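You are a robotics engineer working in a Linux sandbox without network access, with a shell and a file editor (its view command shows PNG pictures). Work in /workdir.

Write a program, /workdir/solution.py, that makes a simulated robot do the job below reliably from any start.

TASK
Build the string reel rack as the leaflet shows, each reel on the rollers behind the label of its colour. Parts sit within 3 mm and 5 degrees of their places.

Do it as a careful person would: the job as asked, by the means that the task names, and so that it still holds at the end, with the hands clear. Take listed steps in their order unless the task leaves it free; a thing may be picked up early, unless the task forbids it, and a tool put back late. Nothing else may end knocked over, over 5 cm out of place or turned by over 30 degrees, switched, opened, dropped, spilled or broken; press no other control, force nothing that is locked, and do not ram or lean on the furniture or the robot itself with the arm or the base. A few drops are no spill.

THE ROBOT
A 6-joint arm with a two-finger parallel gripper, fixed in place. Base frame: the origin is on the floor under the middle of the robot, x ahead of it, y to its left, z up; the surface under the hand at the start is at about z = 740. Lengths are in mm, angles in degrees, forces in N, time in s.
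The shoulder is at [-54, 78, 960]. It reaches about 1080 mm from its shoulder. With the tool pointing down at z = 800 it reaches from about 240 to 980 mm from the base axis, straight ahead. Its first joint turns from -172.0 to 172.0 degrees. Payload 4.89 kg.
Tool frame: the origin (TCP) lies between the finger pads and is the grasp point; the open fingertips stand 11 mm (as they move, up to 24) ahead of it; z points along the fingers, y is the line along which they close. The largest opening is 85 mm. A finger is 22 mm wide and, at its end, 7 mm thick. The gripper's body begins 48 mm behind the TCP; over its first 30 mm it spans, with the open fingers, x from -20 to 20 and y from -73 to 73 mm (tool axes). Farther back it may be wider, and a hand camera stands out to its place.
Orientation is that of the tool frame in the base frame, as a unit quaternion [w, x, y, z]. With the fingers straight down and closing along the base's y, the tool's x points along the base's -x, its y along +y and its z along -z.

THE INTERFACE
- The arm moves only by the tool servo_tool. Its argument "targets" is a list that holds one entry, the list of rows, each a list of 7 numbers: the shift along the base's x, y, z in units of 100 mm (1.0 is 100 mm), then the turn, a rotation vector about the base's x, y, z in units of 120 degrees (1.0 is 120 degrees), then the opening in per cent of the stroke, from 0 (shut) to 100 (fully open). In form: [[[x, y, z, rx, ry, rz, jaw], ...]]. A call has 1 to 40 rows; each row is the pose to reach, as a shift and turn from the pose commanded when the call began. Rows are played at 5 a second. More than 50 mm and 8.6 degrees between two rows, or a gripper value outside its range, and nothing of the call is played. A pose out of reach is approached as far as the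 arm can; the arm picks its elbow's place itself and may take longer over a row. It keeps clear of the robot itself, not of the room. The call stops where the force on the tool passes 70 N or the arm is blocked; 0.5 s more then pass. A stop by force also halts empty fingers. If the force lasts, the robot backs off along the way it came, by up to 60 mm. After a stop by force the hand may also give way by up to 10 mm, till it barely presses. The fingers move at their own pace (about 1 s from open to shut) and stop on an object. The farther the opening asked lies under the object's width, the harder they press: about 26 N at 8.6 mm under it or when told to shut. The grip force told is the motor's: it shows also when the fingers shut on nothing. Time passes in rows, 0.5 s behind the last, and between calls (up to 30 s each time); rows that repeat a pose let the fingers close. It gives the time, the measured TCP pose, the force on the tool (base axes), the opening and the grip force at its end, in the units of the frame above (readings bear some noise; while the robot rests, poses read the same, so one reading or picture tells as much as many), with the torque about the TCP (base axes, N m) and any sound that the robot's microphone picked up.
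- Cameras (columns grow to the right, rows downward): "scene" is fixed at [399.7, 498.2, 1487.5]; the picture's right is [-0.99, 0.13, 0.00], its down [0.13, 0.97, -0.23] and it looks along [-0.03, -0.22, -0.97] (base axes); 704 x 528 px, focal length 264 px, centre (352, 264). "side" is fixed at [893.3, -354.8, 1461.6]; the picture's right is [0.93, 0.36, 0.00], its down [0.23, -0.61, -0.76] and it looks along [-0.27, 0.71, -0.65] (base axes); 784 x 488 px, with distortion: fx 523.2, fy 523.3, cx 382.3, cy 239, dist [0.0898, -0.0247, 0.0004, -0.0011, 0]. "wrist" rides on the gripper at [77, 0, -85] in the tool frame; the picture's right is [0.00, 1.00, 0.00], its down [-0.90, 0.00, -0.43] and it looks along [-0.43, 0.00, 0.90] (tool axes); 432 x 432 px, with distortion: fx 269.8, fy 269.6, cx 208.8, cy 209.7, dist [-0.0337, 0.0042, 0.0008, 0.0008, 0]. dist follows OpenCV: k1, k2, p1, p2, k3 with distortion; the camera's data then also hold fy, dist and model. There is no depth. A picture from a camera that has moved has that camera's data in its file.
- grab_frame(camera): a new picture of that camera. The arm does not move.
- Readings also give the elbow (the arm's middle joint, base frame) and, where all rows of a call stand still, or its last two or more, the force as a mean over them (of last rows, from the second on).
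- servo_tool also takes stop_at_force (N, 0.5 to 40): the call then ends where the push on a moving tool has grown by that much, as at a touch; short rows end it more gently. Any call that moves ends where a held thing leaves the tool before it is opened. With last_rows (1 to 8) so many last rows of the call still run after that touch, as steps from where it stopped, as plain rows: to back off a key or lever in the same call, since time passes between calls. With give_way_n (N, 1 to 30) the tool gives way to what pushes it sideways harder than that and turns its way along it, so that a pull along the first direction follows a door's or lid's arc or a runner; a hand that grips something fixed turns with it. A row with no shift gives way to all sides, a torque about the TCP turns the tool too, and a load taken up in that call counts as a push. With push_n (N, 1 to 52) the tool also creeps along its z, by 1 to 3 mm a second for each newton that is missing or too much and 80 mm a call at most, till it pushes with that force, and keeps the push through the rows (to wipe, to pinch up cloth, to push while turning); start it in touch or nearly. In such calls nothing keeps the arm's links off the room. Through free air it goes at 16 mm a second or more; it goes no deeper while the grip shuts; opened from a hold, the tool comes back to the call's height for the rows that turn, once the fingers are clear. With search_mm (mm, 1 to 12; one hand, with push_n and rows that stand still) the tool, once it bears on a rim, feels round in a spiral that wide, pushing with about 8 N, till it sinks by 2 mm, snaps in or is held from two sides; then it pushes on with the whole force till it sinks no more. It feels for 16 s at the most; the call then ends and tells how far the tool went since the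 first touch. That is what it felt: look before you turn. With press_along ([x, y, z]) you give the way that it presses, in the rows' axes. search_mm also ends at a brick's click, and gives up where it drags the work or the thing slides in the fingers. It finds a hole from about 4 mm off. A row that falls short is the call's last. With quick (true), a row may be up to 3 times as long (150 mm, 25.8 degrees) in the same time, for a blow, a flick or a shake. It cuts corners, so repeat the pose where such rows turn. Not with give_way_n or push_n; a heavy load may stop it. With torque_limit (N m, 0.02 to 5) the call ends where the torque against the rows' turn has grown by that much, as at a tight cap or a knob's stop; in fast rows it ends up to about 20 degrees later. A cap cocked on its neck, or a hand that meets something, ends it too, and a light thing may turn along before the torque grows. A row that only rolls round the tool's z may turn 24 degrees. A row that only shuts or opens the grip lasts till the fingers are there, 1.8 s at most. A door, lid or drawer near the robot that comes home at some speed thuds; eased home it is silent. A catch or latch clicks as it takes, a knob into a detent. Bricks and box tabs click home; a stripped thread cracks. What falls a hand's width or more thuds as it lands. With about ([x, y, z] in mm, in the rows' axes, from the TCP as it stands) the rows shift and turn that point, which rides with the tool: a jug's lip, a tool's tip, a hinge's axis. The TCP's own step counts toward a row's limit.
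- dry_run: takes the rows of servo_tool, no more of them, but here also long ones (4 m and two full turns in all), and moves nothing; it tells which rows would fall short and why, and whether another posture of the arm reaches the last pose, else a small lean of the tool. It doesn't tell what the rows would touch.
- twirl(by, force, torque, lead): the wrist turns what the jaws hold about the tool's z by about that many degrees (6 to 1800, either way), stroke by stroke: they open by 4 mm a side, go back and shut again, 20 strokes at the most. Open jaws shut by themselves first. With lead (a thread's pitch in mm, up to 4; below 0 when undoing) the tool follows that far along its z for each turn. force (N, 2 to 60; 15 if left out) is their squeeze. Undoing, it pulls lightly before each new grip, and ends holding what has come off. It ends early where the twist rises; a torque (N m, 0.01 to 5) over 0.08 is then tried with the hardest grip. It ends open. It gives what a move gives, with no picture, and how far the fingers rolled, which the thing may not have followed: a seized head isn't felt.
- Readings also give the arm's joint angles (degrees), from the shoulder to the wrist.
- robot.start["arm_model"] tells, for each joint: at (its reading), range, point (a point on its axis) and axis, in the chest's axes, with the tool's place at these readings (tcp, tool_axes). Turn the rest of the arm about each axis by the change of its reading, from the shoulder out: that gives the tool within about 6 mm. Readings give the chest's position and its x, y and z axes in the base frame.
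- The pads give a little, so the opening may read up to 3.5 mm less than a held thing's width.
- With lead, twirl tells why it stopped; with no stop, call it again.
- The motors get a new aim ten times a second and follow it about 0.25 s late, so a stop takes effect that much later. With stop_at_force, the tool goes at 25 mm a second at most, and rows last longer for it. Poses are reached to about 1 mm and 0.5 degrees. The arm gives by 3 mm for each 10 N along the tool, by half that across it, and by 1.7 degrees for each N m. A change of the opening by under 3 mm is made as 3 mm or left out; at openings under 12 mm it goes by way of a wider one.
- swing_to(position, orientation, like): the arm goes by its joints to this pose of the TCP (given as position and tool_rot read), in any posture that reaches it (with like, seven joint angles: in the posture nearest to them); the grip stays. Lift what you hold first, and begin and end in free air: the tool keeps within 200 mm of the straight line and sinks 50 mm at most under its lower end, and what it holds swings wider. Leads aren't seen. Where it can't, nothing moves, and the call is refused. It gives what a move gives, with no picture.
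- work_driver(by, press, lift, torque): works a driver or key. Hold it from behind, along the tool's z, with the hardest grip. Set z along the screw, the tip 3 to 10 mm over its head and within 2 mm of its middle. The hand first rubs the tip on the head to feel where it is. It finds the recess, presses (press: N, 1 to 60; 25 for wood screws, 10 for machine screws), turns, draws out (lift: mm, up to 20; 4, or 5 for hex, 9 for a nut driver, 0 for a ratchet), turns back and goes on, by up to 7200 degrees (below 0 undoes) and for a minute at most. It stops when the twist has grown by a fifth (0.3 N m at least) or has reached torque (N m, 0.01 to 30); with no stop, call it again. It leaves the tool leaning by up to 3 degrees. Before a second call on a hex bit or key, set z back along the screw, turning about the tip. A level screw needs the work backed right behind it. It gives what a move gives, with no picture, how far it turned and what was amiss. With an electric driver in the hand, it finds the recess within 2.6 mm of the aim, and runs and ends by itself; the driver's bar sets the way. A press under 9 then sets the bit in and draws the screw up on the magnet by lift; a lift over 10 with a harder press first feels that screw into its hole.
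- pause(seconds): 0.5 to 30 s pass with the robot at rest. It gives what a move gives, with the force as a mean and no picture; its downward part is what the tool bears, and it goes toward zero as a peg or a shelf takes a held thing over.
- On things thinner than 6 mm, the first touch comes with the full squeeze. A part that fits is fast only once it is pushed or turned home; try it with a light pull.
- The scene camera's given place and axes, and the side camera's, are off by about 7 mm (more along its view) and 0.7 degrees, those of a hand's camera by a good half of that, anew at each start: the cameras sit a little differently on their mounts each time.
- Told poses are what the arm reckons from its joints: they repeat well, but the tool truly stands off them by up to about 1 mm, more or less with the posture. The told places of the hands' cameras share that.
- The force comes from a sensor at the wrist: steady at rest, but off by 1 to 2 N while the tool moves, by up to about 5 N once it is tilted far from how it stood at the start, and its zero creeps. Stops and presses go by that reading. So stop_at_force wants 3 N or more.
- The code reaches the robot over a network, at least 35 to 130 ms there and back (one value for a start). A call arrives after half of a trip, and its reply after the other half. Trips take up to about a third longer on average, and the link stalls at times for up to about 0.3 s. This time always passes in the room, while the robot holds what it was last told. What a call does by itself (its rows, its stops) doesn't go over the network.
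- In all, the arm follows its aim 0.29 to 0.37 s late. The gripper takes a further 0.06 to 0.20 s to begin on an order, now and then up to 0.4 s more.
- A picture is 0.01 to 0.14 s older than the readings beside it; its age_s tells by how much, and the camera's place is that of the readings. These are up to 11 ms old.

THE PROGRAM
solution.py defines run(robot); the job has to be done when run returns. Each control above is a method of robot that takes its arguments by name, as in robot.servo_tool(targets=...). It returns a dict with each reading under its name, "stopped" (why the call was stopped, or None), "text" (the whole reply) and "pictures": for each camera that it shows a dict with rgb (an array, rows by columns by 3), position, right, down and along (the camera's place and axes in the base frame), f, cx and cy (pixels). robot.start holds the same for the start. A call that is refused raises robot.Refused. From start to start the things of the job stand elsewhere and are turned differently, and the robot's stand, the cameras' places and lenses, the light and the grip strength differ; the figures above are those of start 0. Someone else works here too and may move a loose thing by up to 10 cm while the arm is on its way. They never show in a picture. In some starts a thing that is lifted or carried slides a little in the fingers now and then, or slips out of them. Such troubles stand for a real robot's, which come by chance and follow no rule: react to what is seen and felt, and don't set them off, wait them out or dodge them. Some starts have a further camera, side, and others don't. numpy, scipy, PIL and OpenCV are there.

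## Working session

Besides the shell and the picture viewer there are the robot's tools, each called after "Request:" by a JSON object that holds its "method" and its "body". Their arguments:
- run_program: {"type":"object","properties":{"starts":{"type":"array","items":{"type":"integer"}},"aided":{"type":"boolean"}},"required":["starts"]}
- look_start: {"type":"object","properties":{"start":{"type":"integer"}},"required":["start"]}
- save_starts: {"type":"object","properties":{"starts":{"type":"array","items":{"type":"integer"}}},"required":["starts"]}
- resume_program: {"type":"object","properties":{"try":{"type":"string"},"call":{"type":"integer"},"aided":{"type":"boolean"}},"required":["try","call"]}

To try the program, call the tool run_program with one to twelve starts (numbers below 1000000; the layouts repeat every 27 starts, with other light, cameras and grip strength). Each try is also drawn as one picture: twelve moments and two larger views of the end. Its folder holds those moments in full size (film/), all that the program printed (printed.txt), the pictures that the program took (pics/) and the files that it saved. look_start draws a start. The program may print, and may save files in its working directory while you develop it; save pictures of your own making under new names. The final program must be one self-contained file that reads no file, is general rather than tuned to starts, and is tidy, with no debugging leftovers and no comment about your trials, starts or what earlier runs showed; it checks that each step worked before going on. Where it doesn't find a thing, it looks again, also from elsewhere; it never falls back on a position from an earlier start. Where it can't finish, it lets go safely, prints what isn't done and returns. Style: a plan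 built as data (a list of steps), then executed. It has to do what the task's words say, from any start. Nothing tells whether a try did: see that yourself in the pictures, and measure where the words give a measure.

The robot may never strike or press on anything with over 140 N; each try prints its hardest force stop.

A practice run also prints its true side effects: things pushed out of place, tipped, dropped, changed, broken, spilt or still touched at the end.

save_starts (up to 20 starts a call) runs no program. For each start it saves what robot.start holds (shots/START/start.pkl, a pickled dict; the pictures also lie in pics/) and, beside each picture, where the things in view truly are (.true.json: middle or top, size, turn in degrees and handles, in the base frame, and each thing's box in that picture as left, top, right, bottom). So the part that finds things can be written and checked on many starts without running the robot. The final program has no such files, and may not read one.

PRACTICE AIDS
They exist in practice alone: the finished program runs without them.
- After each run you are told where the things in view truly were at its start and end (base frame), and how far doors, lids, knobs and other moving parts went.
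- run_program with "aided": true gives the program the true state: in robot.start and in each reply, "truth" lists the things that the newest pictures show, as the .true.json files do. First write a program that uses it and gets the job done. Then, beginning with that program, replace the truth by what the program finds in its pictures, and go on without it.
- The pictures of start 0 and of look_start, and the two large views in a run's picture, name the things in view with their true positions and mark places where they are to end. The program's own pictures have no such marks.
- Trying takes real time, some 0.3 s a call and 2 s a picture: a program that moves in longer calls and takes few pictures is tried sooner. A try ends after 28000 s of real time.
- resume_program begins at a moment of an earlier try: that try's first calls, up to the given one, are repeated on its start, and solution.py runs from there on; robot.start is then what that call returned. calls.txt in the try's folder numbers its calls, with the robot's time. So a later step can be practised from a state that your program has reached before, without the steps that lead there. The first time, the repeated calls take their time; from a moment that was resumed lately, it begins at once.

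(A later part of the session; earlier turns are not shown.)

```bash
cd /workdir && cat src/30_vision.py src/50_arm.py
```

```text
# ---------------------------------------------------------------- seeing

class Mount:
    """How the wrist camera truly sits, relative to the place that its pictures tell."""

    def __init__(self):
        self.error = np.eye(4)


def told_pose(picture):
    axes = np.column_stack([picture["right"], picture["down"], picture["along"]])
    return pose_of(picture["position"], Rotation.from_matrix(axes).as_matrix())


def sample(image, pixels, interpolation=cv2.INTER_LINEAR):
    """The image at a two-dimensional array of pixel positions."""
    columns, rows = (np.ascontiguousarray(pixels[..., i], np.float32) for i in (0, 1))
    return cv2.remap(image, columns, rows, interpolation)


class View:
    """A wrist picture without distortion, and which of its pixels the hand leaves free."""

    def __init__(self, picture, tool, opening, mount):
        self.told, self.tool, self.mount = told_pose(picture), tool, mount
        self.focal = np.array([picture["f"], picture.get("fy", picture["f"])])
        self.middle = np.array([picture["cx"], picture["cy"]])
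        lens = np.array([[self.focal[0], 0, self.middle[0]], [0, self.focal[1], self.middle[1]], [0, 0, 1]])
        rgb = np.asarray(picture["rgb"], np.float32)
        maps = cv2.initUndistortRectifyMap(lens, np.asarray(picture.get("dist", np.zeros(5)), float), None, lens,
                                           rgb.shape[1::-1], cv2.CV_32FC1)
        self.rgb = cv2.remap(rgb, *maps, cv2.INTER_CUBIC, borderMode=cv2.BORDER_REPLICATE).clip(0, 255)
        covered = np.zeros(rgb.shape[:2], np.uint8)
        for solid in hand_shape(round(opening)).solids:
            points = carry(tool, solid.skin(50))
            if carry(inv(self.pose), points)[:, 2].min() > 5:
                cv2.fillConvexPoly(covered, cv2.convexHull(self.project(points).astype(np.int32)), 1)
        covered[[0, -1]] = covered[:, [0, -1]] = 1
        self.free = 1 - cv2.dilate(covered, np.ones((9, 9), np.uint8))

    @property
    def pose(self):
        return self.told @ self.mount.error

    def project(self, points):
        local = carry(inv(self.pose), points)
        return local[..., :2] / np.maximum(local[..., 2:], 1) * self.focal + self.middle

    def shows(self, points, others=()):
        """Which of the points are in the picture and hidden by neither the hand nor the other things."""
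        if not len(points):
            return np.zeros(0, bool)
        shown = sample(self.free, self.project(points)[None], cv2.INTER_NEAREST)[0] > 0
        eye = spot(self.pose)
        rays = unit(points - eye)
        for thing in others:
            near = shown & (norm(np.cross(rays, thing.centre - eye), axis=1) < thing.kind.shape.radius + 3)
            if near.any():
                local = inv(thing.pose)
                shown[near] = ~thing.kind.shape.hides(carry(local, points[near]), carry(local, eye), 1.5)
        return shown


@dataclass
class Matches:
    """Model points, and the picture's edges that were found across them."""
    points: np.ndarray
    normals: np.ndarray
    pixels: np.ndarray
    found: np.ndarray

    def misses(self, view, motion=np.eye(4)):
        return ((self.pixels - view.project(carry(motion, self.points))) * self.normals).sum(axis=1)


def match_edges(view, thing, others, reach):
    """Looks for the thing's edges up to reach pixels from where they should be."""
    points, tangents, outward, sorts = thing.kind.shape.contour(carry(inv(thing.pose), spot(view.pose)))
    shown = view.shows(carry(thing.pose, points), others)
    points, tangents, outward, sorts = points[shown], tangents[shown], outward[shown], sorts[shown]
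    if not len(points):
        return Matches(points, np.zeros((0, 2)), np.zeros((0, 2)), np.zeros(0, bool))
    pixels, ahead, outside = (view.project(carry(thing.pose, p)) for p in (points, points + tangents, points + outward))
    along = unit(ahead - pixels)
    normals = along[:, ::-1] * (1, -1)
    normals *= np.where(((outside - pixels) * normals).sum(axis=1) < 0, -1, 1)[:, None]
    offsets = np.arange(-reach - 1, reach + 1.01, 0.5)
    across = pixels[:, None] + offsets[:, None] * normals[:, None]
    profile = np.mean([sample(view.rgb, across + k * along[:, None], cv2.INTER_CUBIC) for k in (-1.2, 0, 1.2)], axis=0)
    change, offsets = profile[:, 2:] - profile[:, :-2], offsets[2:-2]
    brighter_outside = np.where(sorts == RECESS, -1, int(thing.kind.colour == "black"))
    slope = norm(change, axis=2) * (change.sum(axis=2) * brighter_outside[:, None] >= 0)
    before, here, after = slope[:, :-2], slope[:, 1:-1], slope[:, 2:]
    contrast = here / (norm(profile[:, 2:-2], axis=2) + 60)
    merit = contrast * (here >= before) * (here >= after) * np.exp(-0.5 * (offsets / reach) ** 2)
    best = np.arange(len(points)), merit.argmax(axis=1)
    bend = np.minimum(before[best] - 2 * here[best] + after[best], -1e-6)
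    offset = offsets[best[1]] + np.clip(0.25 * (before[best] - after[best]) / bend, -0.5, 0.5)
    return Matches(carry(thing.pose, points), normals, pixels + offset[:, None] * normals, merit[best] > 0.035)


def pixel_gradients(view, points, normals):
    """How many pixels along its normal each point's image goes per mm along the base's axes."""
    local = carry(inv(view.pose), points)
    flat = normals * view.focal / local[:, 2:]
    return np.column_stack([flat, -(flat * local[:, :2]).sum(axis=1) / local[:, 2]]) @ view.pose[:3, :3].T


def twist_gradients(points, gradients, frame):
    """The same per mm and per degree of a twist in the given frame."""
    gradients = gradients @ frame[:3, :3]
    return np.hstack([gradients, np.radians(np.cross(carry(inv(frame), points), gradients))])


@dataclass
class Fit:
    motion: np.ndarray          # takes the things from where they were thought to be to where they are
    support: float              # the share of their edges that the pictures bear out
    samples: int


def fit_edges(things, views, others, frame, leeway, reaches=(6, 4, 2.5, 1.5), calibrate=False):
    """Moves the things as one body till their edges lie on the pictures'.

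    leeway tells how far they may be off along and about the frame's axes. With calibrate, the
    camera's mount is corrected too.
    """
    mount = views[0].mount
    first_error = mount.error
    stiffness = 1 / np.array([*leeway, *np.repeat((5, 0.7) if calibrate else (1e-5, 1e-5), 3)]) ** 2
    state, motion = np.zeros(12), np.eye(4)

    def match(reach):
        moved = [Thing(thing.kind, motion @ thing.pose) for thing in things]
        return [(view, match_edges(view, thing, [t for t in moved if t is not thing] + list(others), reach))
                for view in views for thing in moved]

    for reach in reaches:
        matched, undo = match(reach), inv(motion)
        for softness in (reach / 2, reach / 3, reach / 4):
            curvature, pull = np.diag(stiffness), -stiffness * state
            for view, matches in matched:
                points, misses = carry(motion @ undo, matches.points), matches.misses(view, motion @ undo)
                gradients = pixel_gradients(view, points, matches.normals)
                rows = np.hstack([twist_gradients(points, gradients, frame @ shift(*state[:3])),
                                  -twist_gradients(points, gradients, view.pose)])
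                weights = matches.found / (1 + (misses / softness) ** 2) ** 2
                curvature += rows.T @ (rows * weights[:, None])
                pull += rows.T @ (weights * misses)
            state += np.linalg.solve(curvature, pull)
            motion = frame @ twist(state[:6]) @ inv(frame)
            if calibrate:
                mount.error = first_error @ twist(state[6:])
    borne_out = np.concatenate([matches.found & (abs(matches.misses(view)) < 1) for view, matches in match(2.5)])
    return Fit(motion, borne_out.sum() / max(len(borne_out), 1), len(borne_out))


# ---------------------------------------------------------------- moving

DOWN = turn(180 * Y)
CAMERA_IN_TOOL = np.array([77.0, 0.0, -85.0])
CAMERA_LEAN = 25.5


def tool_pose(position, yaw, pitch=0.0):
    """The tool points down, its camera looks toward the yaw; pitch swings the fingers that way."""
    return pose_of(position) @ turn(yaw * Z) @ turn(-pitch * Y) @ DOWN


class Arm:
    def __init__(self, robot):
        self.robot = robot
        self._read(robot.start)
        self.aim, self.jaw = self.pose, FULL_OPENING
        model = robot.start["arm_model"]
        first, shoulder, _, elbow, wrist, _, flange = np.array(model["point"])
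        sideways, outward, tcp = np.array(model["axis"][1]), -np.array(model["axis"][5]), np.array(model["tcp"])
        self.root = first + robot.start["chest position"]
        self.span = norm(np.cross(elbow - shoulder, sideways)) + norm(np.cross(wrist - elbow, sideways))
        self.side_offset, self.wrist_offset = (flange - first) @ sideways, (flange - wrist) @ outward
        self.tool_length = (wrist - tcp) @ np.cross(outward, sideways)

    def _read(self, reply):
        w, x, y, z = reply["tool_rot"]
        self.pose = pose_of(reply["position"], Rotation.from_quat([x, y, z, w]).as_matrix())
        self.opening, self.force = reply["grip_width"], np.array(reply["wrist_force"])

    def posture(self, pose):
        """The reach that is to spare at a pose, and the angles of the first and the last joint."""
        hub = spot(pose) - self.tool_length * pose[:3, 2] - self.root
        first = bearing(hub) - np.degrees(np.arcsin(min(1, self.side_offset / norm(hub[:2]))))
        sideways = turn(first * Z)[:3, 1]
        outward = unit(np.cross(pose[:3, 2], sideways))
        stretch = norm(hub - self.wrist_offset * outward - self.side_offset * sideways)
        return self.span - stretch, first, bearing((-outward @ pose[:3, 0], outward @ pose[:3, 1]))

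    def reaches(self, pose, spare=10):
        left, _, last = self.posture(pose)
        return spare <= left < self.span - 230 and abs(last) < 160

    def drawn_in(self, pose):
        """The pose, brought toward the robot as far as it takes to be within reach."""
        inward = unit((self.root - spot(pose)) * (1, 1, 0))
        for _ in range(20):
            lacking = 8 - self.posture(pose)[0]
            if lacking < 0.1:
                break
            pose = pose_of(lacking * inward) @ pose
        return pose

    def _coordinates(self, pose):
        """Position, yaw and lean; the yaw is counted so that the last joint never passes its stop."""
        upright = aligning(pose[:3, 2], -Z) @ pose
        _, first, last = self.posture(pose)
        yaw = first - last + wrap(bearing(-upright[:3, 0]) - first + last)
        return np.array([*spot(pose), yaw, *turn_vector(turn(-yaw * Z) @ pose @ DOWN)])

    def line(self, start, goal, step=45.0):
        """Rows from one pose to the next."""
        a, b = self._coordinates(start), self._coordinates(goal)
        count = int(np.ceil(max(norm((b - a)[:3]) / step, norm((b - a)[3:]) / 8, 1)))
        return [pose_of(c[:3]) @ turn(c[3] * Z) @ turn(c[4:]) @ DOWN for c in np.linspace(a, b, count + 1)[1:]]

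    def play(self, poses, jaw=None, **options):
        """Plays the poses as rows. Gives the reason if the arm was stopped."""
        self.jaw = self.jaw if jaw is None else jaw
        for first in range(0, len(poses), 40):
            steps = [np.round([*(spot(pose) - spot(self.aim)) / 100, *turn_vector(pose @ inv(self.aim)) / 120], 3)
                     for pose in poses[first:first + 40]]
            rows = [step.tolist() + [float(100 * self.jaw / FULL_OPENING)] for step in steps]
            reply = self.robot.servo_tool(targets=[rows], **options)
            self._read(reply)
            self.aim = pose_of(spot(self.aim) + 100 * steps[-1][:3], (turn(120 * steps[-1][3:]) @ self.aim)[:3, :3])
            if reply["stopped"] or "push_n" in options:
                self.aim = self.pose
            if reply["stopped"]:
                return reply["stopped"]
        return None

    def move(self, *goals, step=45.0, rest=0, **options):
        poses = [self.aim]
        for goal in goals:
            poses += self.line(poses[-1], goal, step)
        return self.play(poses[1:] + poses[-1:] * rest, **options)

    def ascent(self, pose, level):
        """Poses from this one up to a level, as straight as the reach allows."""
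        rise = max(level - pose[2, 3], 0)
        return [self.drawn_in(shift(z=z) @ pose) for z in np.linspace(0, rise, 1 + int(np.ceil(rise / 40)))]

    def travel(self, goal, level, jaw=None):
        """Goes up to the level, across, and down to the goal."""
        return self.move(*self.ascent(self.aim, level)[1:], *self.ascent(goal, level)[::-1], jaw=jaw, rest=2)

    def set_jaw(self, opening):
        return self.play([self.aim] * 2, jaw=opening)

    def settle(self, goal, points, tolerance=0.35):
        """Brings points of the tool frame finely over their places at the goal.

        The motors leave out very small steps, so the last row changes every coordinate distinctly.
        """
        wanted, errors = goal, []
        for attempt in range(8):
            side = (-1) ** attempt
            aside = pose_of(spot(wanted) + (2.6 * side, 2.6 * side, 6), (turn(np.full(3, 1.25 * side)) @ wanted)[:3, :3])
            stopped = self.play(self.line(self.aim, aside, 15) + [aside, wanted, wanted])
            if stopped:
                return stopped
            miss = (carry(self.pose, points) - carry(goal, points))[:, :2]
            trace("settle", np.round(miss, 2).tolist())
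            if norm(miss, axis=1).max() < tolerance + 0.03 * attempt:
                break
            errors.append([*(spot(self.pose) - spot(wanted)), *turn_vector(self.pose @ inv(wanted))])
            bias = np.sum(errors, axis=0) / (len(errors) + 2)
            wanted = pose_of(spot(goal) - bias[:3], (turn(-bias[3:]) @ goal)[:3, :3])
        return None
```

```bash
cd /workdir && cat src/60_grips.py src/70_build.py dev/hooks.py
```

```text
# ---------------------------------------------------------------- choosing grips

def grip_at(kind, point, yaw, pitch, depth):
    """The tool's pose on a part, with the fingertips this depth past a point of the part."""
    return tool_pose(point, yaw, pitch) @ shift(z=depth - fingertip(kind.width))


def usual_grips(kind):
    """Grips on a part that stands as it will in the rack, each with how little it is liked."""
    leans = (0, -10, 10, -20, 20)
    if kind is DIVIDER:
        for yaw, pitch, x, z in itertools.product((0, 180), leans + (-30, 30, -40), (0, -8, 8, -16, 16), (13, 21)):
            yield abs(pitch) / 8 + abs(x) / 6 + (z - 13) / 3, grip_at(kind, (x, 0, z), yaw, pitch, 11)
    elif kind is ROLLER:
        for (yaw, side), pitch, x in itertools.product(((0, -1), (180, 1)), leans[:3], (3, 51)):
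            yield abs(pitch) / 5 + x / 8, grip_at(kind, (side * x, 0, 0), yaw, pitch, 7.5 - abs(pitch) / 5)
    elif kind is BAR:
        for (yaw, side), pitch, x in itertools.product(((0, -1), (180, 1)), leans, (32, 45)):
            yield abs(pitch) / 5 + x / 8, grip_at(kind, (side * x, 0, 0), yaw, pitch, 8)
    elif kind is UPRIGHT:
        for yaw, pitch in itertools.product(range(0, 360, 15), leans):
            yield abs(pitch) / 3, grip_at(kind, (0, 0, 145), yaw, pitch, 16)
    else:
        for yaw, pitch, round_rim in itertools.product((0, 180), leans + (-30, 30), (0, -15, 15, -30, 30)):
            yield abs(pitch) / 10 + abs(round_rim) / 8, grip_at(kind, turn(round_rim * Y)[:3, 2] * 44, yaw, pitch, 13)


def clearance(points, things):
    """The least distance from the points to the things, as far as it is under 60 mm."""
    least = 60.0
    for thing in things:
        near = points[norm(points - thing.centre, axis=1) < thing.kind.shape.radius + least]
        if len(near):
            least = min(least, thing.kind.shape.distance(carry(inv(thing.pose), near)).min())
    return least


def swept_clearance(points, poses, things):
    return clearance(np.vstack([carry(pose, points) for pose in poses]), things)


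def roomiest(choices, room_of, ample=8.0):
    """The best of (dislike, choice) pairs when lack of room counts against them. None if all collide."""
    best, best_cost = None, np.inf
    for dislike, choice in sorted(choices, key=lambda pair: pair[0]):
        if dislike >= best_cost:
            break
        room = room_of(choice)
        cost = dislike + 30 * (max(ample - room, 0) / ample) ** 2
        if room > -1 and cost < best_cost:
            best, best_cost = choice, cost
            trace("choice", round(dislike, 1), round(room, 1))
    return best


def righted(kind, pose):
    """Among the poses in which the thing looks the same, the one whose z points most nearly up."""
    if kind.spin_axis in (0, 1):
        axis = pose[:3, kind.spin_axis]
        up = np.cross(axis, np.cross(Z, axis))
        spin = bearing((pose[:3, 2] @ up, np.cross(pose[:3, 2], up) @ axis))
        return pose @ turn(spin * np.eye(3)[kind.spin_axis])
    return max((pose @ like for like in kind.likenesses(360)), key=lambda same: round(same[2, 2], 3))


# ---------------------------------------------------------------- building

STANDING = (8, 8, 4, 0.5, 0.5, 5)
ON_TABLE = (5, 5, 0.3, 0.05, 0.05, 2)
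IN_HAND = (4, 0.5, 4, 0.3, 4, 0.3)


class Builder:
    def __init__(self, robot):
        self.robot, self.arm, self.mount = robot, Arm(robot), Mount()
        self.things, self.held, self.in_hand = [], None, None
        self.base = None
        self.labels = {"teal": -54, "orange": 0, "purple": 54}

    def look(self):
        picture = self.robot.grab_frame(camera="wrist")["pictures"]["wrist"]
        view = View(picture, self.arm.pose, self.arm.opening, self.mount)
        if self.held:
            self.held.pose = view.tool @ self.in_hand
        record(self, view, picture)
        return view

    def besides(self, *things):
        return [thing for thing in self.things if thing not in things]

    @property
    def rack(self):
        return [self.base] + [thing for thing in self.things if thing.seat is not None]

    def bulk(self, opening):
        """Points on the hand and on what it holds, in the tool frame."""
        skin = hand_shape(round(opening)).skin
        return np.vstack([skin, carry(self.in_hand, self.held.kind.shape.skin)]) if self.held else skin

    def go(self, goal, jaw=None):
        arm, others = self.arm, self.besides(self.held)
        bulk = self.bulk(max(arm.opening, jaw or 0))
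        level = max(arm.aim[2, 3], goal[2, 3])
        while level < TABLE + 480:
            way = arm.line(arm.ascent(arm.aim, level)[-1], arm.ascent(goal, level)[-1], 30)
            if swept_clearance(bulk[::3], way, others) > 30:
                break
            level += 25
        stopped = arm.travel(goal, level, jaw)
        if stopped:
            raise Setback(f"the arm was stopped on its way: {stopped}")

    def look_at(self, point, distance=300, yaw=None, pitch=-10):
        yaw = bearing(point) if yaw is None else yaw
        pose = tool_pose((0, 0, 0), yaw, pitch)
        sight = turn(yaw * Z)[:3, :3] @ turn(-(pitch + CAMERA_LEAN - 8) * Y)[:3, :3] @ -Z
        for extra in range(0, 300, 30):
            goal = self.arm.drawn_in(pose_of(point - (distance + extra) * sight - carry(pose, CAMERA_IN_TOOL)) @ pose)
            if clearance(carry(goal, self.bulk(FULL_OPENING)), self.besides(self.held)) > 30:
                break
        self.go(goal, None if self.held else FULL_OPENING)
        return self.look()

    def survey(self):
        self.things = truth_things(self.robot)
        self.base = next(t for t in self.things if t.kind is BASE)
        views = []
        for direction, radius, yaw in ((5, 720, 0), (25, 640, 0), (45, 560, 0), (62, 640, 0), (52, 760, 0)):
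            self.go(self.arm.drawn_in(turn(direction * Z) @ tool_pose((radius, 0, TABLE + 400), yaw, -8)), FULL_OPENING)
            views.append(self.look())
        views = []
        for swing, pitch in ((-110, -5), (-20, -20), (70, 5)):
            views.append(self.look_at(self.base.centre, 290, bearing(self.base.centre) + swing, pitch))
        fit = fit_edges([self.base], views, self.besides(self.base), self.base.pose, (8, 8, .3, .05, .05, 3),
                        (8, 6, 4, 2.5, 1.5, 1.5), calibrate=True)
        self.base.pose = fit.motion @ self.base.pose
        trace("calibrated", fit.support, fit.samples, spot(self.mount.error), turn_vector(self.mount.error))

    def refit(self, things, view, frame, leeway, what=""):
        fit = fit_edges(things, [view], self.besides(*things), frame, leeway)
        d = inv(frame) @ fit.motion @ frame
        trace("fit", what, round(fit.support, 2), fit.samples, spot(d), turn_vector(d))
        for thing in things:
            thing.pose = fit.motion @ thing.pose
        return fit

    def see_rack(self, view):
        resync(self, self.base)
        for thing in self.rack[1:]:
            thing.pose = self.base.pose @ thing.seat
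        return self.refit(self.rack, view, self.base.pose, ON_TABLE, "rack")

    def see_held(self, view):
        fit = self.refit([self.held], view, view.tool @ shift(z=10), IN_HAND, "held")
        self.in_hand = inv(view.tool) @ self.held.pose
        return fit

    def plan_grip(self, parts):
        arm, choices = self.arm, []
        for part in parts:
            part.pose = righted(part.kind, part.pose)
            for dislike, grip in usual_grips(part.kind):
                tool = part.pose @ grip
                if arm.reaches(tool) and arm.reaches(shift(z=part.kind.lift) @ tool) and tool[2, 2] < -0.6:
                    dislike += abs(arm.posture(tool)[2]) / 90
                    choices += [(dislike + extra, (part, grip, part.kind.width + gap)) for extra, gap in ((0, 14), (3, 7))]

        def room_of(choice):
            part, grip, opening = choice
            way = [arm.drawn_in(shift(z=z) @ part.pose @ grip) for z in (0, 15, 40, 70, 100, 140, 180)]
            return swept_clearance(hand_shape(opening).skin, way, self.besides(part))

        choice = roomiest(choices, room_of)
        if choice is None:
            raise Setback(f"no room to grip the {parts[0].kind.name}")
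        return choice

    def pick(self, kind):
        arm = self.arm
        for thing in self.things:
            if thing.seat is None:
                resync(self, thing)
        part, grip, opening = self.plan_grip([t for t in self.things if t.kind is kind and t.seat is None])
        self.go(arm.drawn_in(shift(z=65) @ part.pose @ grip), opening)
        view = self.look()
        if resync(self, part):
            raise Setback("moved")
        self.refit([part], view, pose_of(part.centre), (3, 3, 1, .3, .3, 2), "part")
        tool = righted(kind, part.pose) @ grip
        arm.move(arm.drawn_in(shift(z=45) @ tool))
        stopped = arm.move(tool, step=5, stop_at_force=5)
        if stopped:
            arm.move(shift(z=60) @ arm.aim)
            raise Setback("the fingers met something")
        arm.set_jaw(0)
        trace("gripped", arm.opening, arm.force)
        if not -4 < arm.opening - kind.width < 2:
            arm.set_jaw(opening)
            raise Setback("missed")
        self.held, self.in_hand = part, inv(grip)
        stopped = arm.move(shift(z=kind.lift) @ arm.aim, step=12)
        trace("lifted", arm.opening, arm.force)
        if stopped:
            raise Setback(stopped)

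    def plan_placing(self, seat):
        arm, kind, choices = self.arm, self.held.kind, []
        for like in kind.likenesses(5 if kind in REELS.values() else 15):
            tool = self.base.pose @ seat @ like @ inv(self.in_hand)
            lean = angle_between(tool[:3, 2], -Z)
            if lean < 50 and arm.reaches(tool) and arm.reaches(shift(z=kind.engage + 30) @ tool):
                dislike = lean / 5 + abs(arm.posture(tool)[2]) / 90
                if kind is UPRIGHT:
                    dislike += (angle_between(tool[:3, 0], self.base.pose[:3, :3] @ spot(seat)) / 50) ** 2
                choices.append((dislike, seat @ like))

        def room_of(target):
            way = [shift(z=z) @ self.base.pose @ target @ inv(self.in_hand) for z in (0, 20, 50, 90, 140)]
            return swept_clearance(hand_shape(kind.width + 8).skin, way, self.besides(self.held))

        target = roomiest(choices, room_of)
        if target is None:
            raise Setback(f"no room to set the {kind.name} in")
        return target

    def place(self, seat):
        arm, part, kind = self.arm, self.held, self.held.kind
        target = self.plan_placing(seat)

        def goal(height=0.0):
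            return shift(z=height) @ self.base.pose @ target @ inv(self.in_hand)

        rack_top = max(thing.skin[:, 2].max() for thing in self.rack)
        high = rack_top + 20 - carry(self.base.pose @ target, kind.shape.skin)[:, 2].min()
        self.go(arm.drawn_in(goal(high)))
        view = self.look()
        self.see_held(view)
        self.see_rack(view)
        if high > kind.engage + 70:
            arm.move(arm.drawn_in(goal(high)), goal(kind.engage + 20), step=30, rest=2)
            view = self.look()
            self.see_held(view)
            self.see_rack(view)
        ends = {DIVIDER: [(-55, 0, -30), (55, 0, -30)], ROLLER: [(-85, 0, 0), (85, 0, 0)],
                BAR: [(x, 0, 0) for x in PINS]}.get(kind, [(0, 0, 0)])
        arm.move(goal(kind.engage + 20))
        arm.settle(goal(kind.engage + 2.5), carry(self.in_hand, ends), 0.35 if kind in (DIVIDER, UPRIGHT, BAR) else 0.7)
        stopped = arm.move(goal(-2.5), step=2.5, stop_at_force=4)
        height = arm.pose[2, 3] - goal()[2, 3]
        trace("inserted", kind.name, stopped, "height", round(height, 1), arm.force)
        if height > 3:
            stopped = arm.play([arm.aim] * 2, push_n=8, search_mm=3, press_along=[0, 0, -1])
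            trace("searched", stopped, spot(arm.pose) - spot(goal()), arm.force)
            stopped = arm.move(shift(z=goal(-2.5)[2, 3] - arm.aim[2, 3]) @ arm.aim, step=2.5, stop_at_force=4)
            trace("inserted2", stopped, spot(arm.pose) - spot(goal()), arm.force)
        arm.set_jaw(kind.width + 8)
        self.held, part.seat = None, seat
        part.pose = self.base.pose @ seat
        arm.move(arm.drawn_in(shift(z=60) @ arm.aim), step=15)
        view = self.look_at(carry(self.base.pose, (0, 0, 30)), 290)
        self.see_rack(view)

    def let_go(self):
        if self.held:
            self.arm.set_jaw(self.held.kind.width + 10)
            self.held = None


PLAN = ([(DIVIDER, shift(x, 0, DIVIDER_TOP - 30) @ turn(90 * Z)) for x in SLOTS]
        + [(ROLLER, shift(0, y, ROLLER_LEVEL)) for y in NOTCHES]
        + [(reel, shift(x, 0, REEL_LEVEL) @ turn(90 * Z)) for reel, x in zip(REELS.values(), BAYS)]
        + [(UPRIGHT, shift(x)) for x in PINS] + [(BAR, shift(z=SHOULDER + 7))])


def run(robot):
    builder = Builder(robot)
    builder.survey()
    for kind, seat in PLAN:
        for attempt in range(3):
            trace("== step", kind.name, spot(seat))
            try:
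                builder.pick(kind)
                builder.place(seat)
                break
            except Setback as setback:
                print("SETBACK", setback)
                builder.let_go()
        else:
            return


# ================= development hooks
import pickle as _pickle, time as _time, traceback as _tb
np.set_printoptions(suppress=True, precision=2, linewidth=200)
_LOG = {"views": [], "calls": []}
_OUT = []
_STATE = {}

def trace(*a):
    _OUT.append(f"[{len(_LOG['calls'])}] " + " ".join(str(round(x, 2) if isinstance(x, float) else x) for x in a))

def _flush():
    if _STATE.get("b") is not None and _LOG["views"] and "after" not in _LOG["views"][-1]:
        b = _STATE["b"]
        _LOG["views"][-1]["after"] = [(t.kind.name, t.pose.copy(), t.seat is not None, t is b.held) for t in b.things]

def record(b, view, picture):
    _STATE["b"] = b
    _LOG["views"].append(dict(picture={k: v for k, v in picture.items() if k != "rgb"}, png=cv2.imencode(".png", np.asarray(picture["rgb"]))[1],
        tool=view.tool, opening=b.arm.opening, call=len(_LOG["calls"]), truth=b.robot.truth,
        before=[(t.kind.name, t.pose.copy(), t.seat is not None, t is b.held) for t in b.things]))
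    trace("view", len(_LOG["views"]) - 1)

def truth_thing(t):
    n, c, yaw = t["name"], np.array(t["centre"]), t["yaw"]
    P = lambda a: pose_of(c) @ turn((yaw + a) * Z)
    if n == "reel rack base": return Thing(BASE, P(0) @ shift(0, 11, -1))
    if n == "black divider": return Thing(DIVIDER, P(90) @ turn(t["tilt"] * X))
    if n == "steel roller": return Thing(ROLLER, P(90))
    if n == "yellow upright": return Thing(UPRIGHT, P(0) @ shift(z=-93))
    if n == "wooden top bar": return Thing(BAR, P(0) @ turn(t["tilt"] * X))
    if n == "reel rack leaflet": return Thing(LEAFLET, P(0) @ shift(z=-133))
    if "string reel" in n: return Thing(REELS[n.split()[0]], P(0))

def truth_things(robot):
    return [x for x in map(truth_thing, robot.truth) if x]

def resync(b, thing):
    same = [t for t in truth_things(b.robot) if t.kind is thing.kind]
    if not any(t.kind is LEAFLET for t in b.things): b.things += [t for t in truth_things(b.robot) if t.kind is LEAFLET]
    if not same or min(norm(t.centre - thing.centre) for t in same) < 4: return False
    rest = [t for t in b.things if t.kind is thing.kind and t is not thing]
    new = max(same, key=lambda t: min([norm(t.centre - o.centre) for o in rest] + [1e3]))
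    trace("RESYNC", thing.kind.name, thing.centre, new.centre); thing.pose = new.pose
    return True

class _Robot:
    def __init__(s, r):
        s.r, s.start, s.Refused, s.truth = r, r.start, r.Refused, r.start.get("truth")
    def __getattr__(s, name):
        def call(**kw):
            _flush()
            r = getattr(s.r, name)(**kw)
            old, s.truth = s.truth, r.get("truth", s.truth)
            _LOG["calls"].append((name, kw, {k: v for k, v in r.items() if k not in ("pictures", "wrist", "scene", "side")}))
            extra = [l for l in r["text"].split("\n") if l.split(":")[0] not in ("time_s", "position", "tool_rot", "wrist_force", "ft_torque", "grip_width", "grasp_force", "joint angles", "elbow", "chest position", "chest axes", "taken", "truth") and not l.startswith("joints allow")]
            if extra: trace("TEXT", extra)
            if old and s.truth and "position" in r:
                for t in s.truth:
                    if all(o["name"] != t["name"] or norm(np.subtract(o["centre"], t["centre"])) > 1.8 for o in old) and any(o["name"] == t["name"] for o in old):
                        w, x, y, z = r["tool_rot"]
                        rel = Rotation.from_quat([x, y, z, w]).inv().apply(np.subtract(t["centre"], r["position"]))
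                        trace("   true", t["name"], t["centre"], t["yaw"], t["tilt"], "in tool", rel.round(1), "w", r["grip_width"])
            return r
        return call

_run = run
_print = print
def print(*a):
    trace("PRINT", *a); _print(*a)

def run(robot):
    t0 = _time.time(); r = _Robot(robot)
    try:
        _run(r)
    except Exception:
        _print(_tb.format_exc()); trace(_tb.format_exc())
    finally:
        _flush()
        if _STATE.get("b") is not None: _LOG["mount"] = _STATE["b"].mount.error
        _LOG["start"] = {k: v for k, v in robot.start.items() if k not in ("scene", "side", "wrist", "pictures")}
        _LOG["start"]["pictures"] = {"wrist": robot.start["pictures"]["wrist"]} if "wrist" in robot.start["pictures"] else {}
        _pickle.dump(_LOG, open("log.pkl", "wb")); open("trace.txt", "w").write("\n".join(_OUT) + "\n")
        _print("real", round(_time.time() - t0), "cpu", round(_time.process_time()))
```

```bash
cd /workdir && ls runs/008_start0 && cut -c1-260 runs/008_start0/trace.txt | grep -v "choice" | head -150
```

```text
calls.txt
film
film.png
log.pkl
pics
printed.txt
solution.py
trace.txt
[1] TEXT ['mean force: [-0.25, -0.09, 0.13]']
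[2] view 0
[3] TEXT ['mean force: [-0.75, 0.61, -0.52]']
[4] view 1
[5] TEXT ['mean force: [-0.49, 0.67, -0.35]']
[6] view 2
[7] TEXT ['mean force: [-0.15, 0.83, 0.14]']
[8] view 3
[9] TEXT ['mean force: [-0.1, 0.27, 0.38]']
[10] view 4
[11] TEXT ['mean force: [0.54, -0.25, -0.2]']
[12] view 5
[13] TEXT ['mean force: [-0.71, 0.56, -0.53]']
[14] view 6
[15] TEXT ['mean force: [-0.07, -0.14, -0.17]']
[16] view 7
[16] calibrated 1.0 1406 [ 1.04  2.08 -4.07] [-0.05  0.34  0.01]
[16] == step divider [-81.   0.  18.]
[17] TEXT ['mean force: [0.32, 0.07, -0.51]']
[18] view 8
[18] fit part 0.97 150 [ 1.25  0.78 -0.76] [-0.07  0.03 -0.03]
[21] TEXT ['mean force: [-0.08, -0.1, 0.11]']
[21] gripped 16.1 [-0.3  0.   0.3]
[22] TEXT ['stopped in row 6: the held thing left the tool; the commanded pose is now the measured one']
[22]    true black divider [388.0, 745.0, 770.0] 127.0 0 in tool [-5.2 -3.3 95.5] w 0.0
[22] lifted 0.0 [ 0.1  0.  -0.4]
[22] PRINT SETBACK stopped in row 6: the held thing left the tool; the commanded pose is now the measured one
[23] TEXT ['mean force: [-0.02, 0.1, -0.41]']
[23] == step divider [-81.   0.  18.]
[23] RESYNC divider [382.25 744.78 769.24] [388. 745. 770.]
[24] TEXT ['mean force: [-0.09, 0.01, -0.11]']
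[25] view 9
[25] fit part 1.0 150 [ 0.92  0.78 -0.85] [-0.08  0.04  0.65]
[28] TEXT ['mean force: [0.04, 0.03, 0.17]']
[28] gripped 16.1 [-0.4  0.3  0.3]
[29]    true black divider [388.0, 745.0, 840.0] 128.0 0 in tool [ 1.2 -0.  25.9] w 16.1
[29] lifted 16.1 [-0.4 -0.1 -1.1]
[30] TEXT ['mean force: [0.44, 0.07, -1.39]']
[30]    true black divider [619.0, 409.0, 837.0] 132.0 0 in tool [ 1.9  0.6 25.3] w 16.1
[31] view 10
[31] fit held 0.87 109 [-0.01  0.02 -0.62] [ 0.18 -0.16 -0.08]
[31] fit rack 0.96 263 [-0.22  0.    0.38] [ 0.01 -0.01  0.02]
[32]    true black divider [620.0, 409.0, 813.0] 132.0 0 in tool [ 1.6 -0.2 25.3] w 16.1
[33]    true black divider [619.0, 410.0, 796.0] 132.0 0 in tool [ 1.7  0.7 24.9] w 16.1
[33] settle [[-0.07, 0.19], [0.05, 0.06]]
[34] TEXT ["stopped in row 4: the force on the tool changed by as much as was asked; the commanded pose now lies on the row's line, as far along as the tool got"]
[34]    true black divider [620.0, 410.0, 791.0] 132.0 0 in tool [ 1.6  0.1 25.3] w 16.1
[34] inserted divider stopped in row 4: the force on the tool changed by as much as was asked; the commanded pose now lies on the row's line, as far along as the tool got height 10.0 [ 1.2  0.7 -0.3]
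[35] TEXT ['mean force: [0.67, 0.74, 3.59]', 'the tool went since the first touch: [-0.2, 0.2, -10.6]', 'stopped in row 2: it sank and bears again, or is held from two sides; the commanded pose is now the measured one']
[35]    true black divider [620.0, 410.0, 780.0] 132.0 0 in tool [ 2.  -0.2 25.5] w 16.1
[35] searched stopped in row 2: it sank and bears again, or is held from two sides; the commanded pose is now the measured one [ 0.59  1.01 -0.77] [-0.3 -0.3  1.3]
[36] inserted2 None [ 0.69  1.01 -0.77] [-0.4 -0.1  2.5]
[37] TEXT ['mean force: [-0.12, -0.18, 0.63]']
[39] TEXT ['mean force: [-0.49, 0.33, -0.06]']
[40] view 11
[40] fit rack 0.97 513 [ 0.15 -0.03  0.01] [ 0.   -0.01  0.  ]
[40] == step divider [-27.   0.  18.]
[41] TEXT ['mean force: [0.36, 0.3, -0.1]']
[42] view 12
[42] fit part 0.87 150 [ 2.11  0.36 -0.66] [0.06 0.04 0.06]
[45] TEXT ['mean force: [0.21, -0.09, 0.35]']
[45] gripped 16.1 [ 0.1 -0.2  0.8]
[46]    true black divider [405.0, 645.0, 848.0] 76.0 0 in tool [ 2.7 -0.1 25.4] w 16.1
[46] lifted 16.1 [ 0.1  0.  -1.6]
[47] TEXT ['mean force: [0.32, 0.15, -1.21]']
[47]    true black divider [656.0, 369.0, 862.0] 132.0 0 in tool [ 2.   0.3 25. ] w 16.1
[48] view 13
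[48] fit held 0.86 110 [ 0.45  0.2  -0.48] [ 0.27  0.17 -0.1 ]
[48] fit rack 0.92 396 [-0.24  0.11 -0.16] [ 0.   -0.   -0.04]
[49]    true black divider [656.0, 370.0, 813.0] 132.0 0 in tool [ 2.8  0.7 25.4] w 16.1
[50]    true black divider [656.0, 369.0, 795.0] 132.0 0 in tool [ 3.   0.3 25.8] w 16.1
[50] settle [[0.62, -0.06], [0.81, -0.28]]
[51] settle [[-0.13, 0.0], [0.07, -0.21]]
[52] TEXT ["stopped in row 4: the force on the tool changed by as much as was asked; the commanded pose now lies on the row's line, as far along as the tool got"]
[52]    true black divider [656.0, 370.0, 790.0] 132.0 0 in tool [ 2.8  0.4 26. ] w 16.1
[52] inserted divider stopped in row 4: the force on the tool changed by as much as was asked; the commanded pose now lies on the row's line, as far along as the tool got height 9.7 [ 1.   1.2 -1.6]
[53] TEXT ['mean force: [0.99, -0.01, 6.16]', 'the tool went since the first touch: [0.5, -2.3, -0.1]']
[53]    true reel rack base [668.0, 340.0, 763.0] -47.0 0 in tool [ 13.9 -26.8  42.8] w 16.4
[53]    true black divider [657.0, 368.0, 780.0] 133.0 1 in tool [ 2.5  0.7 25.3] w 16.4
[53]    true black divider [621.0, 407.0, 780.0] 133.0 0 in tool [ 1.7 53.8 24.3] w 16.4
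[53] searched None [ 1.32 -1.39 -0.98] [ 4.3 -7.7  8.4]
[54] inserted2 None [ 1.32 -1.19 -0.98] [ 3.5 -8.4 10.1]
[55] TEXT ['mean force: [0.5, -0.07, 0.22]']
[57] TEXT ['mean force: [-0.62, 0.25, -0.12]']
[58] view 14
[58] fit rack 0.93 547 [ 3.35 -1.33  0.02] [-0.   -0.    0.53]
[58] == step divider [27.  0. 18.]
[59] TEXT ['mean force: [0.28, 0.12, -0.12]']
[60] view 15
[60] fit part 0.97 150 [ 0.36  1.16 -0.43] [-0.04 -0.03 -0.34]
[63] TEXT ['mean force: [-0.1, -0.13, 0.22]']
[63] gripped 16.1 [0.1 0.1 0.3]
[64] TEXT ['stopped in row 6: the held thing left the tool; the commanded pose is now the measured one']
[64]    true black divider [597.0, 673.0, 770.0] 23.0 0 in tool [-2.5 -2.  91.7] w 0.0
[64] lifted 0.0 [-0.2 -0.2 -0.4]
[64] PRINT SETBACK stopped in row 6: the held thing left the tool; the commanded pose is now the measured one
[65] TEXT ['mean force: [0.08, -0.19, -0.49]']
[65] == step divider [27.  0. 18.]
[65] RESYNC divider [600.36 667.16 769.57] [597. 673. 770.]
[66] TEXT ['mean force: [0.19, -0.23, -0.16]']
[67] view 16
[67] fit part 1.0 150 [-0.36  0.83 -0.71] [-0.03 -0.1  -0.05]
[70] TEXT ['mean force: [0.31, -0.03, 0.32]']
[70] gripped 16.1 [ 0.5 -0.6  0.1]
[71]    true black divider [597.0, 673.0, 839.0] 23.0 0 in tool [ 0.8 -0.  26.4] w 16.1
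[71] lifted 16.1 [ 0.4 -0.3 -1.4]
[72] TEXT ['mean force: [0.66, -0.26, -1.16]']
[72]    true black divider [694.0, 327.0, 861.0] -47.0 0 in tool [ 0.9 -0.  25.9] w 16.1
[73] view 17
[73] fit held 0.81 111 [-1.03  0.26 -0.21] [ 0.01 -0.07 -0.18]
[73] fit rack 0.93 430 [ 0.01  0.44 -0.08] [-0.01  0.01  0.07]
[74]    true black divider [694.0, 326.0, 813.0] -47.0 0 in tool [ 1.3 -0.2 25.7] w 16.1
[75]    true black divider [694.0, 327.0, 796.0] -47.0 0 in tool [ 1.1  0.6 25.5] w 16.1
[75] settle [[0.46, 0.04], [0.33, 0.18]]
[76] settle [[0.29, -0.13], [0.3, -0.14]]
[77] TEXT ["stopped in row 6: the force on the tool changed by as much as was asked; the commanded pose now lies on the row's line, as far along as the tool got"]
[77]    true black divider [694.0, 327.0, 786.0] -47.0 0 in tool [ 1.4  0.2 25.9] w 16.1
[77] inserted divider stopped in row 6: the force on the tool changed by as much as was asked; the commanded pose now lies on the row's line, as far along as the tool got height 5.4 [ 0.4  0.  -1.3]
[78] TEXT ['mean force: [0.09, 1.31, 6.53]', 'the tool went since the first touch: [-0.2, 0.5, 0.2]', 'stopped in row 2: it sank and bears again, or is held from two sides; the commanded pose is now the measured one']
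[78]    true black divider [694.0, 327.0, 780.0] -48.0 0 in tool [ 1.7  0.5 26.1] w 16.1
[78] searched stopped in row 2: it sank and bears again, or is held from two sides; the commanded pose is now the measured one [ 0.62  0.76 -0.42] [ 0.3  0.2 -0.3]
[79] TEXT ["stopped in row 1: the force on the tool changed by as much as was asked; the commanded pose now lies on the row's line, as far along as the tool got"]
[79] inserted2 stopped in row 1: the force on the tool changed by as much as was asked; the commanded pose now lies on the row's line, as far along as the tool got [ 0.82  0.66 -0.42] [ 0.1 -0.2  0.3]
[80] TEXT ['mean force: [0.24, -0.2, 0.06]']
[82] TEXT ['mean force: [-0.42, 0.32, -0.27]']
[83] view 18
[83] fit rack 0.92 591 [ 0.42 -1.11  0.15] [-0.   -0.   -0.16]
[83] == step divider [81.  0. 18.]
[84] TEXT ['mean force: [0.55, 0.09, -0.32]']
[85] view 19
[85] fit part 0.99 150 [-0.07  0.92 -0.71] [-0.   -0.1   0.43]
[88] TEXT ['mean force: [0.21, -0.25, 0.37]']
[88] gripped 16.1 [ 0.1 -0.6  0.4]
[89]    true black divider [502.0, 655.0, 848.0] 36.0 0 in tool [ 1.   0.4 25.4] w 16.1
[89] lifted 16.1 [-0.3 -0.1 -0.8]
[90] TEXT ['mean force: [0.63, -0.17, -1.26]']
[90]    true black divider [730.0, 287.0, 854.0] -47.0 0 in tool [ 1.1  0.3 32.3] w 16.1
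[91] view 20
[91] fit held 0.72 109 [-0.45  0.09  2.19] [ 0.   -0.49 -0.04]
[91] fit rack 0.93 327 [-0.03  0.55 -0.22] [-0.   -0.    0.05]
[92]    true black divider [730.0, 287.0, 808.0] -47.0 0 in tool [ 0.9  0.6 32.1] w 16.1
[93]    true black divider [730.0, 287.0, 791.0] -47.0 0 in tool [ 1.3  1.  32.1] w 16.1
[93] settle [[-0.03, -0.24], [-0.12, -0.15]]
[94] TEXT ["stopped in row 7: the force on the tool changed by as much as was asked; the commanded pose now lies on the row's line, as far along as the tool got"]
[94]    true black divider [731.0, 287.0, 780.0] -47.0 0 in tool [ 1.5  0.1 32. ] w 16.1
[94] inserted divider stopped in row 7: the force on the tool changed by as much as was asked; the commanded pose now lies on the row's line, as far along as the tool got height 3.1 [ 0.  -0.4  0.3]
[95] TEXT ['mean force: [0.07, 0.21, 6.82]', 'the tool went since the first touch: [0.3, 0.7, 0.1]', 'stopped in row 2: it sank and bears again, or is held from two sides; the commanded pose is now the measured one']
[95] searched stopped in row 2: it sank and bears again, or is held from two sides; the commanded pose is now the measured one [0.57 1.33 3.21] [ 0.6 -0.6  0. ]
[96] TEXT ["stopped in row 3: the force on the tool changed by as much as was asked; the commanded pose now lies on the row's line, as far along as the tool got"]
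[96] inserted2 stopped in row 3: the force on the tool changed by as much as was asked; the commanded pose now lies on the row's line, as far along as the tool got [0.67 1.33 3.11] [ 0.5 -0.4  0.4]
```

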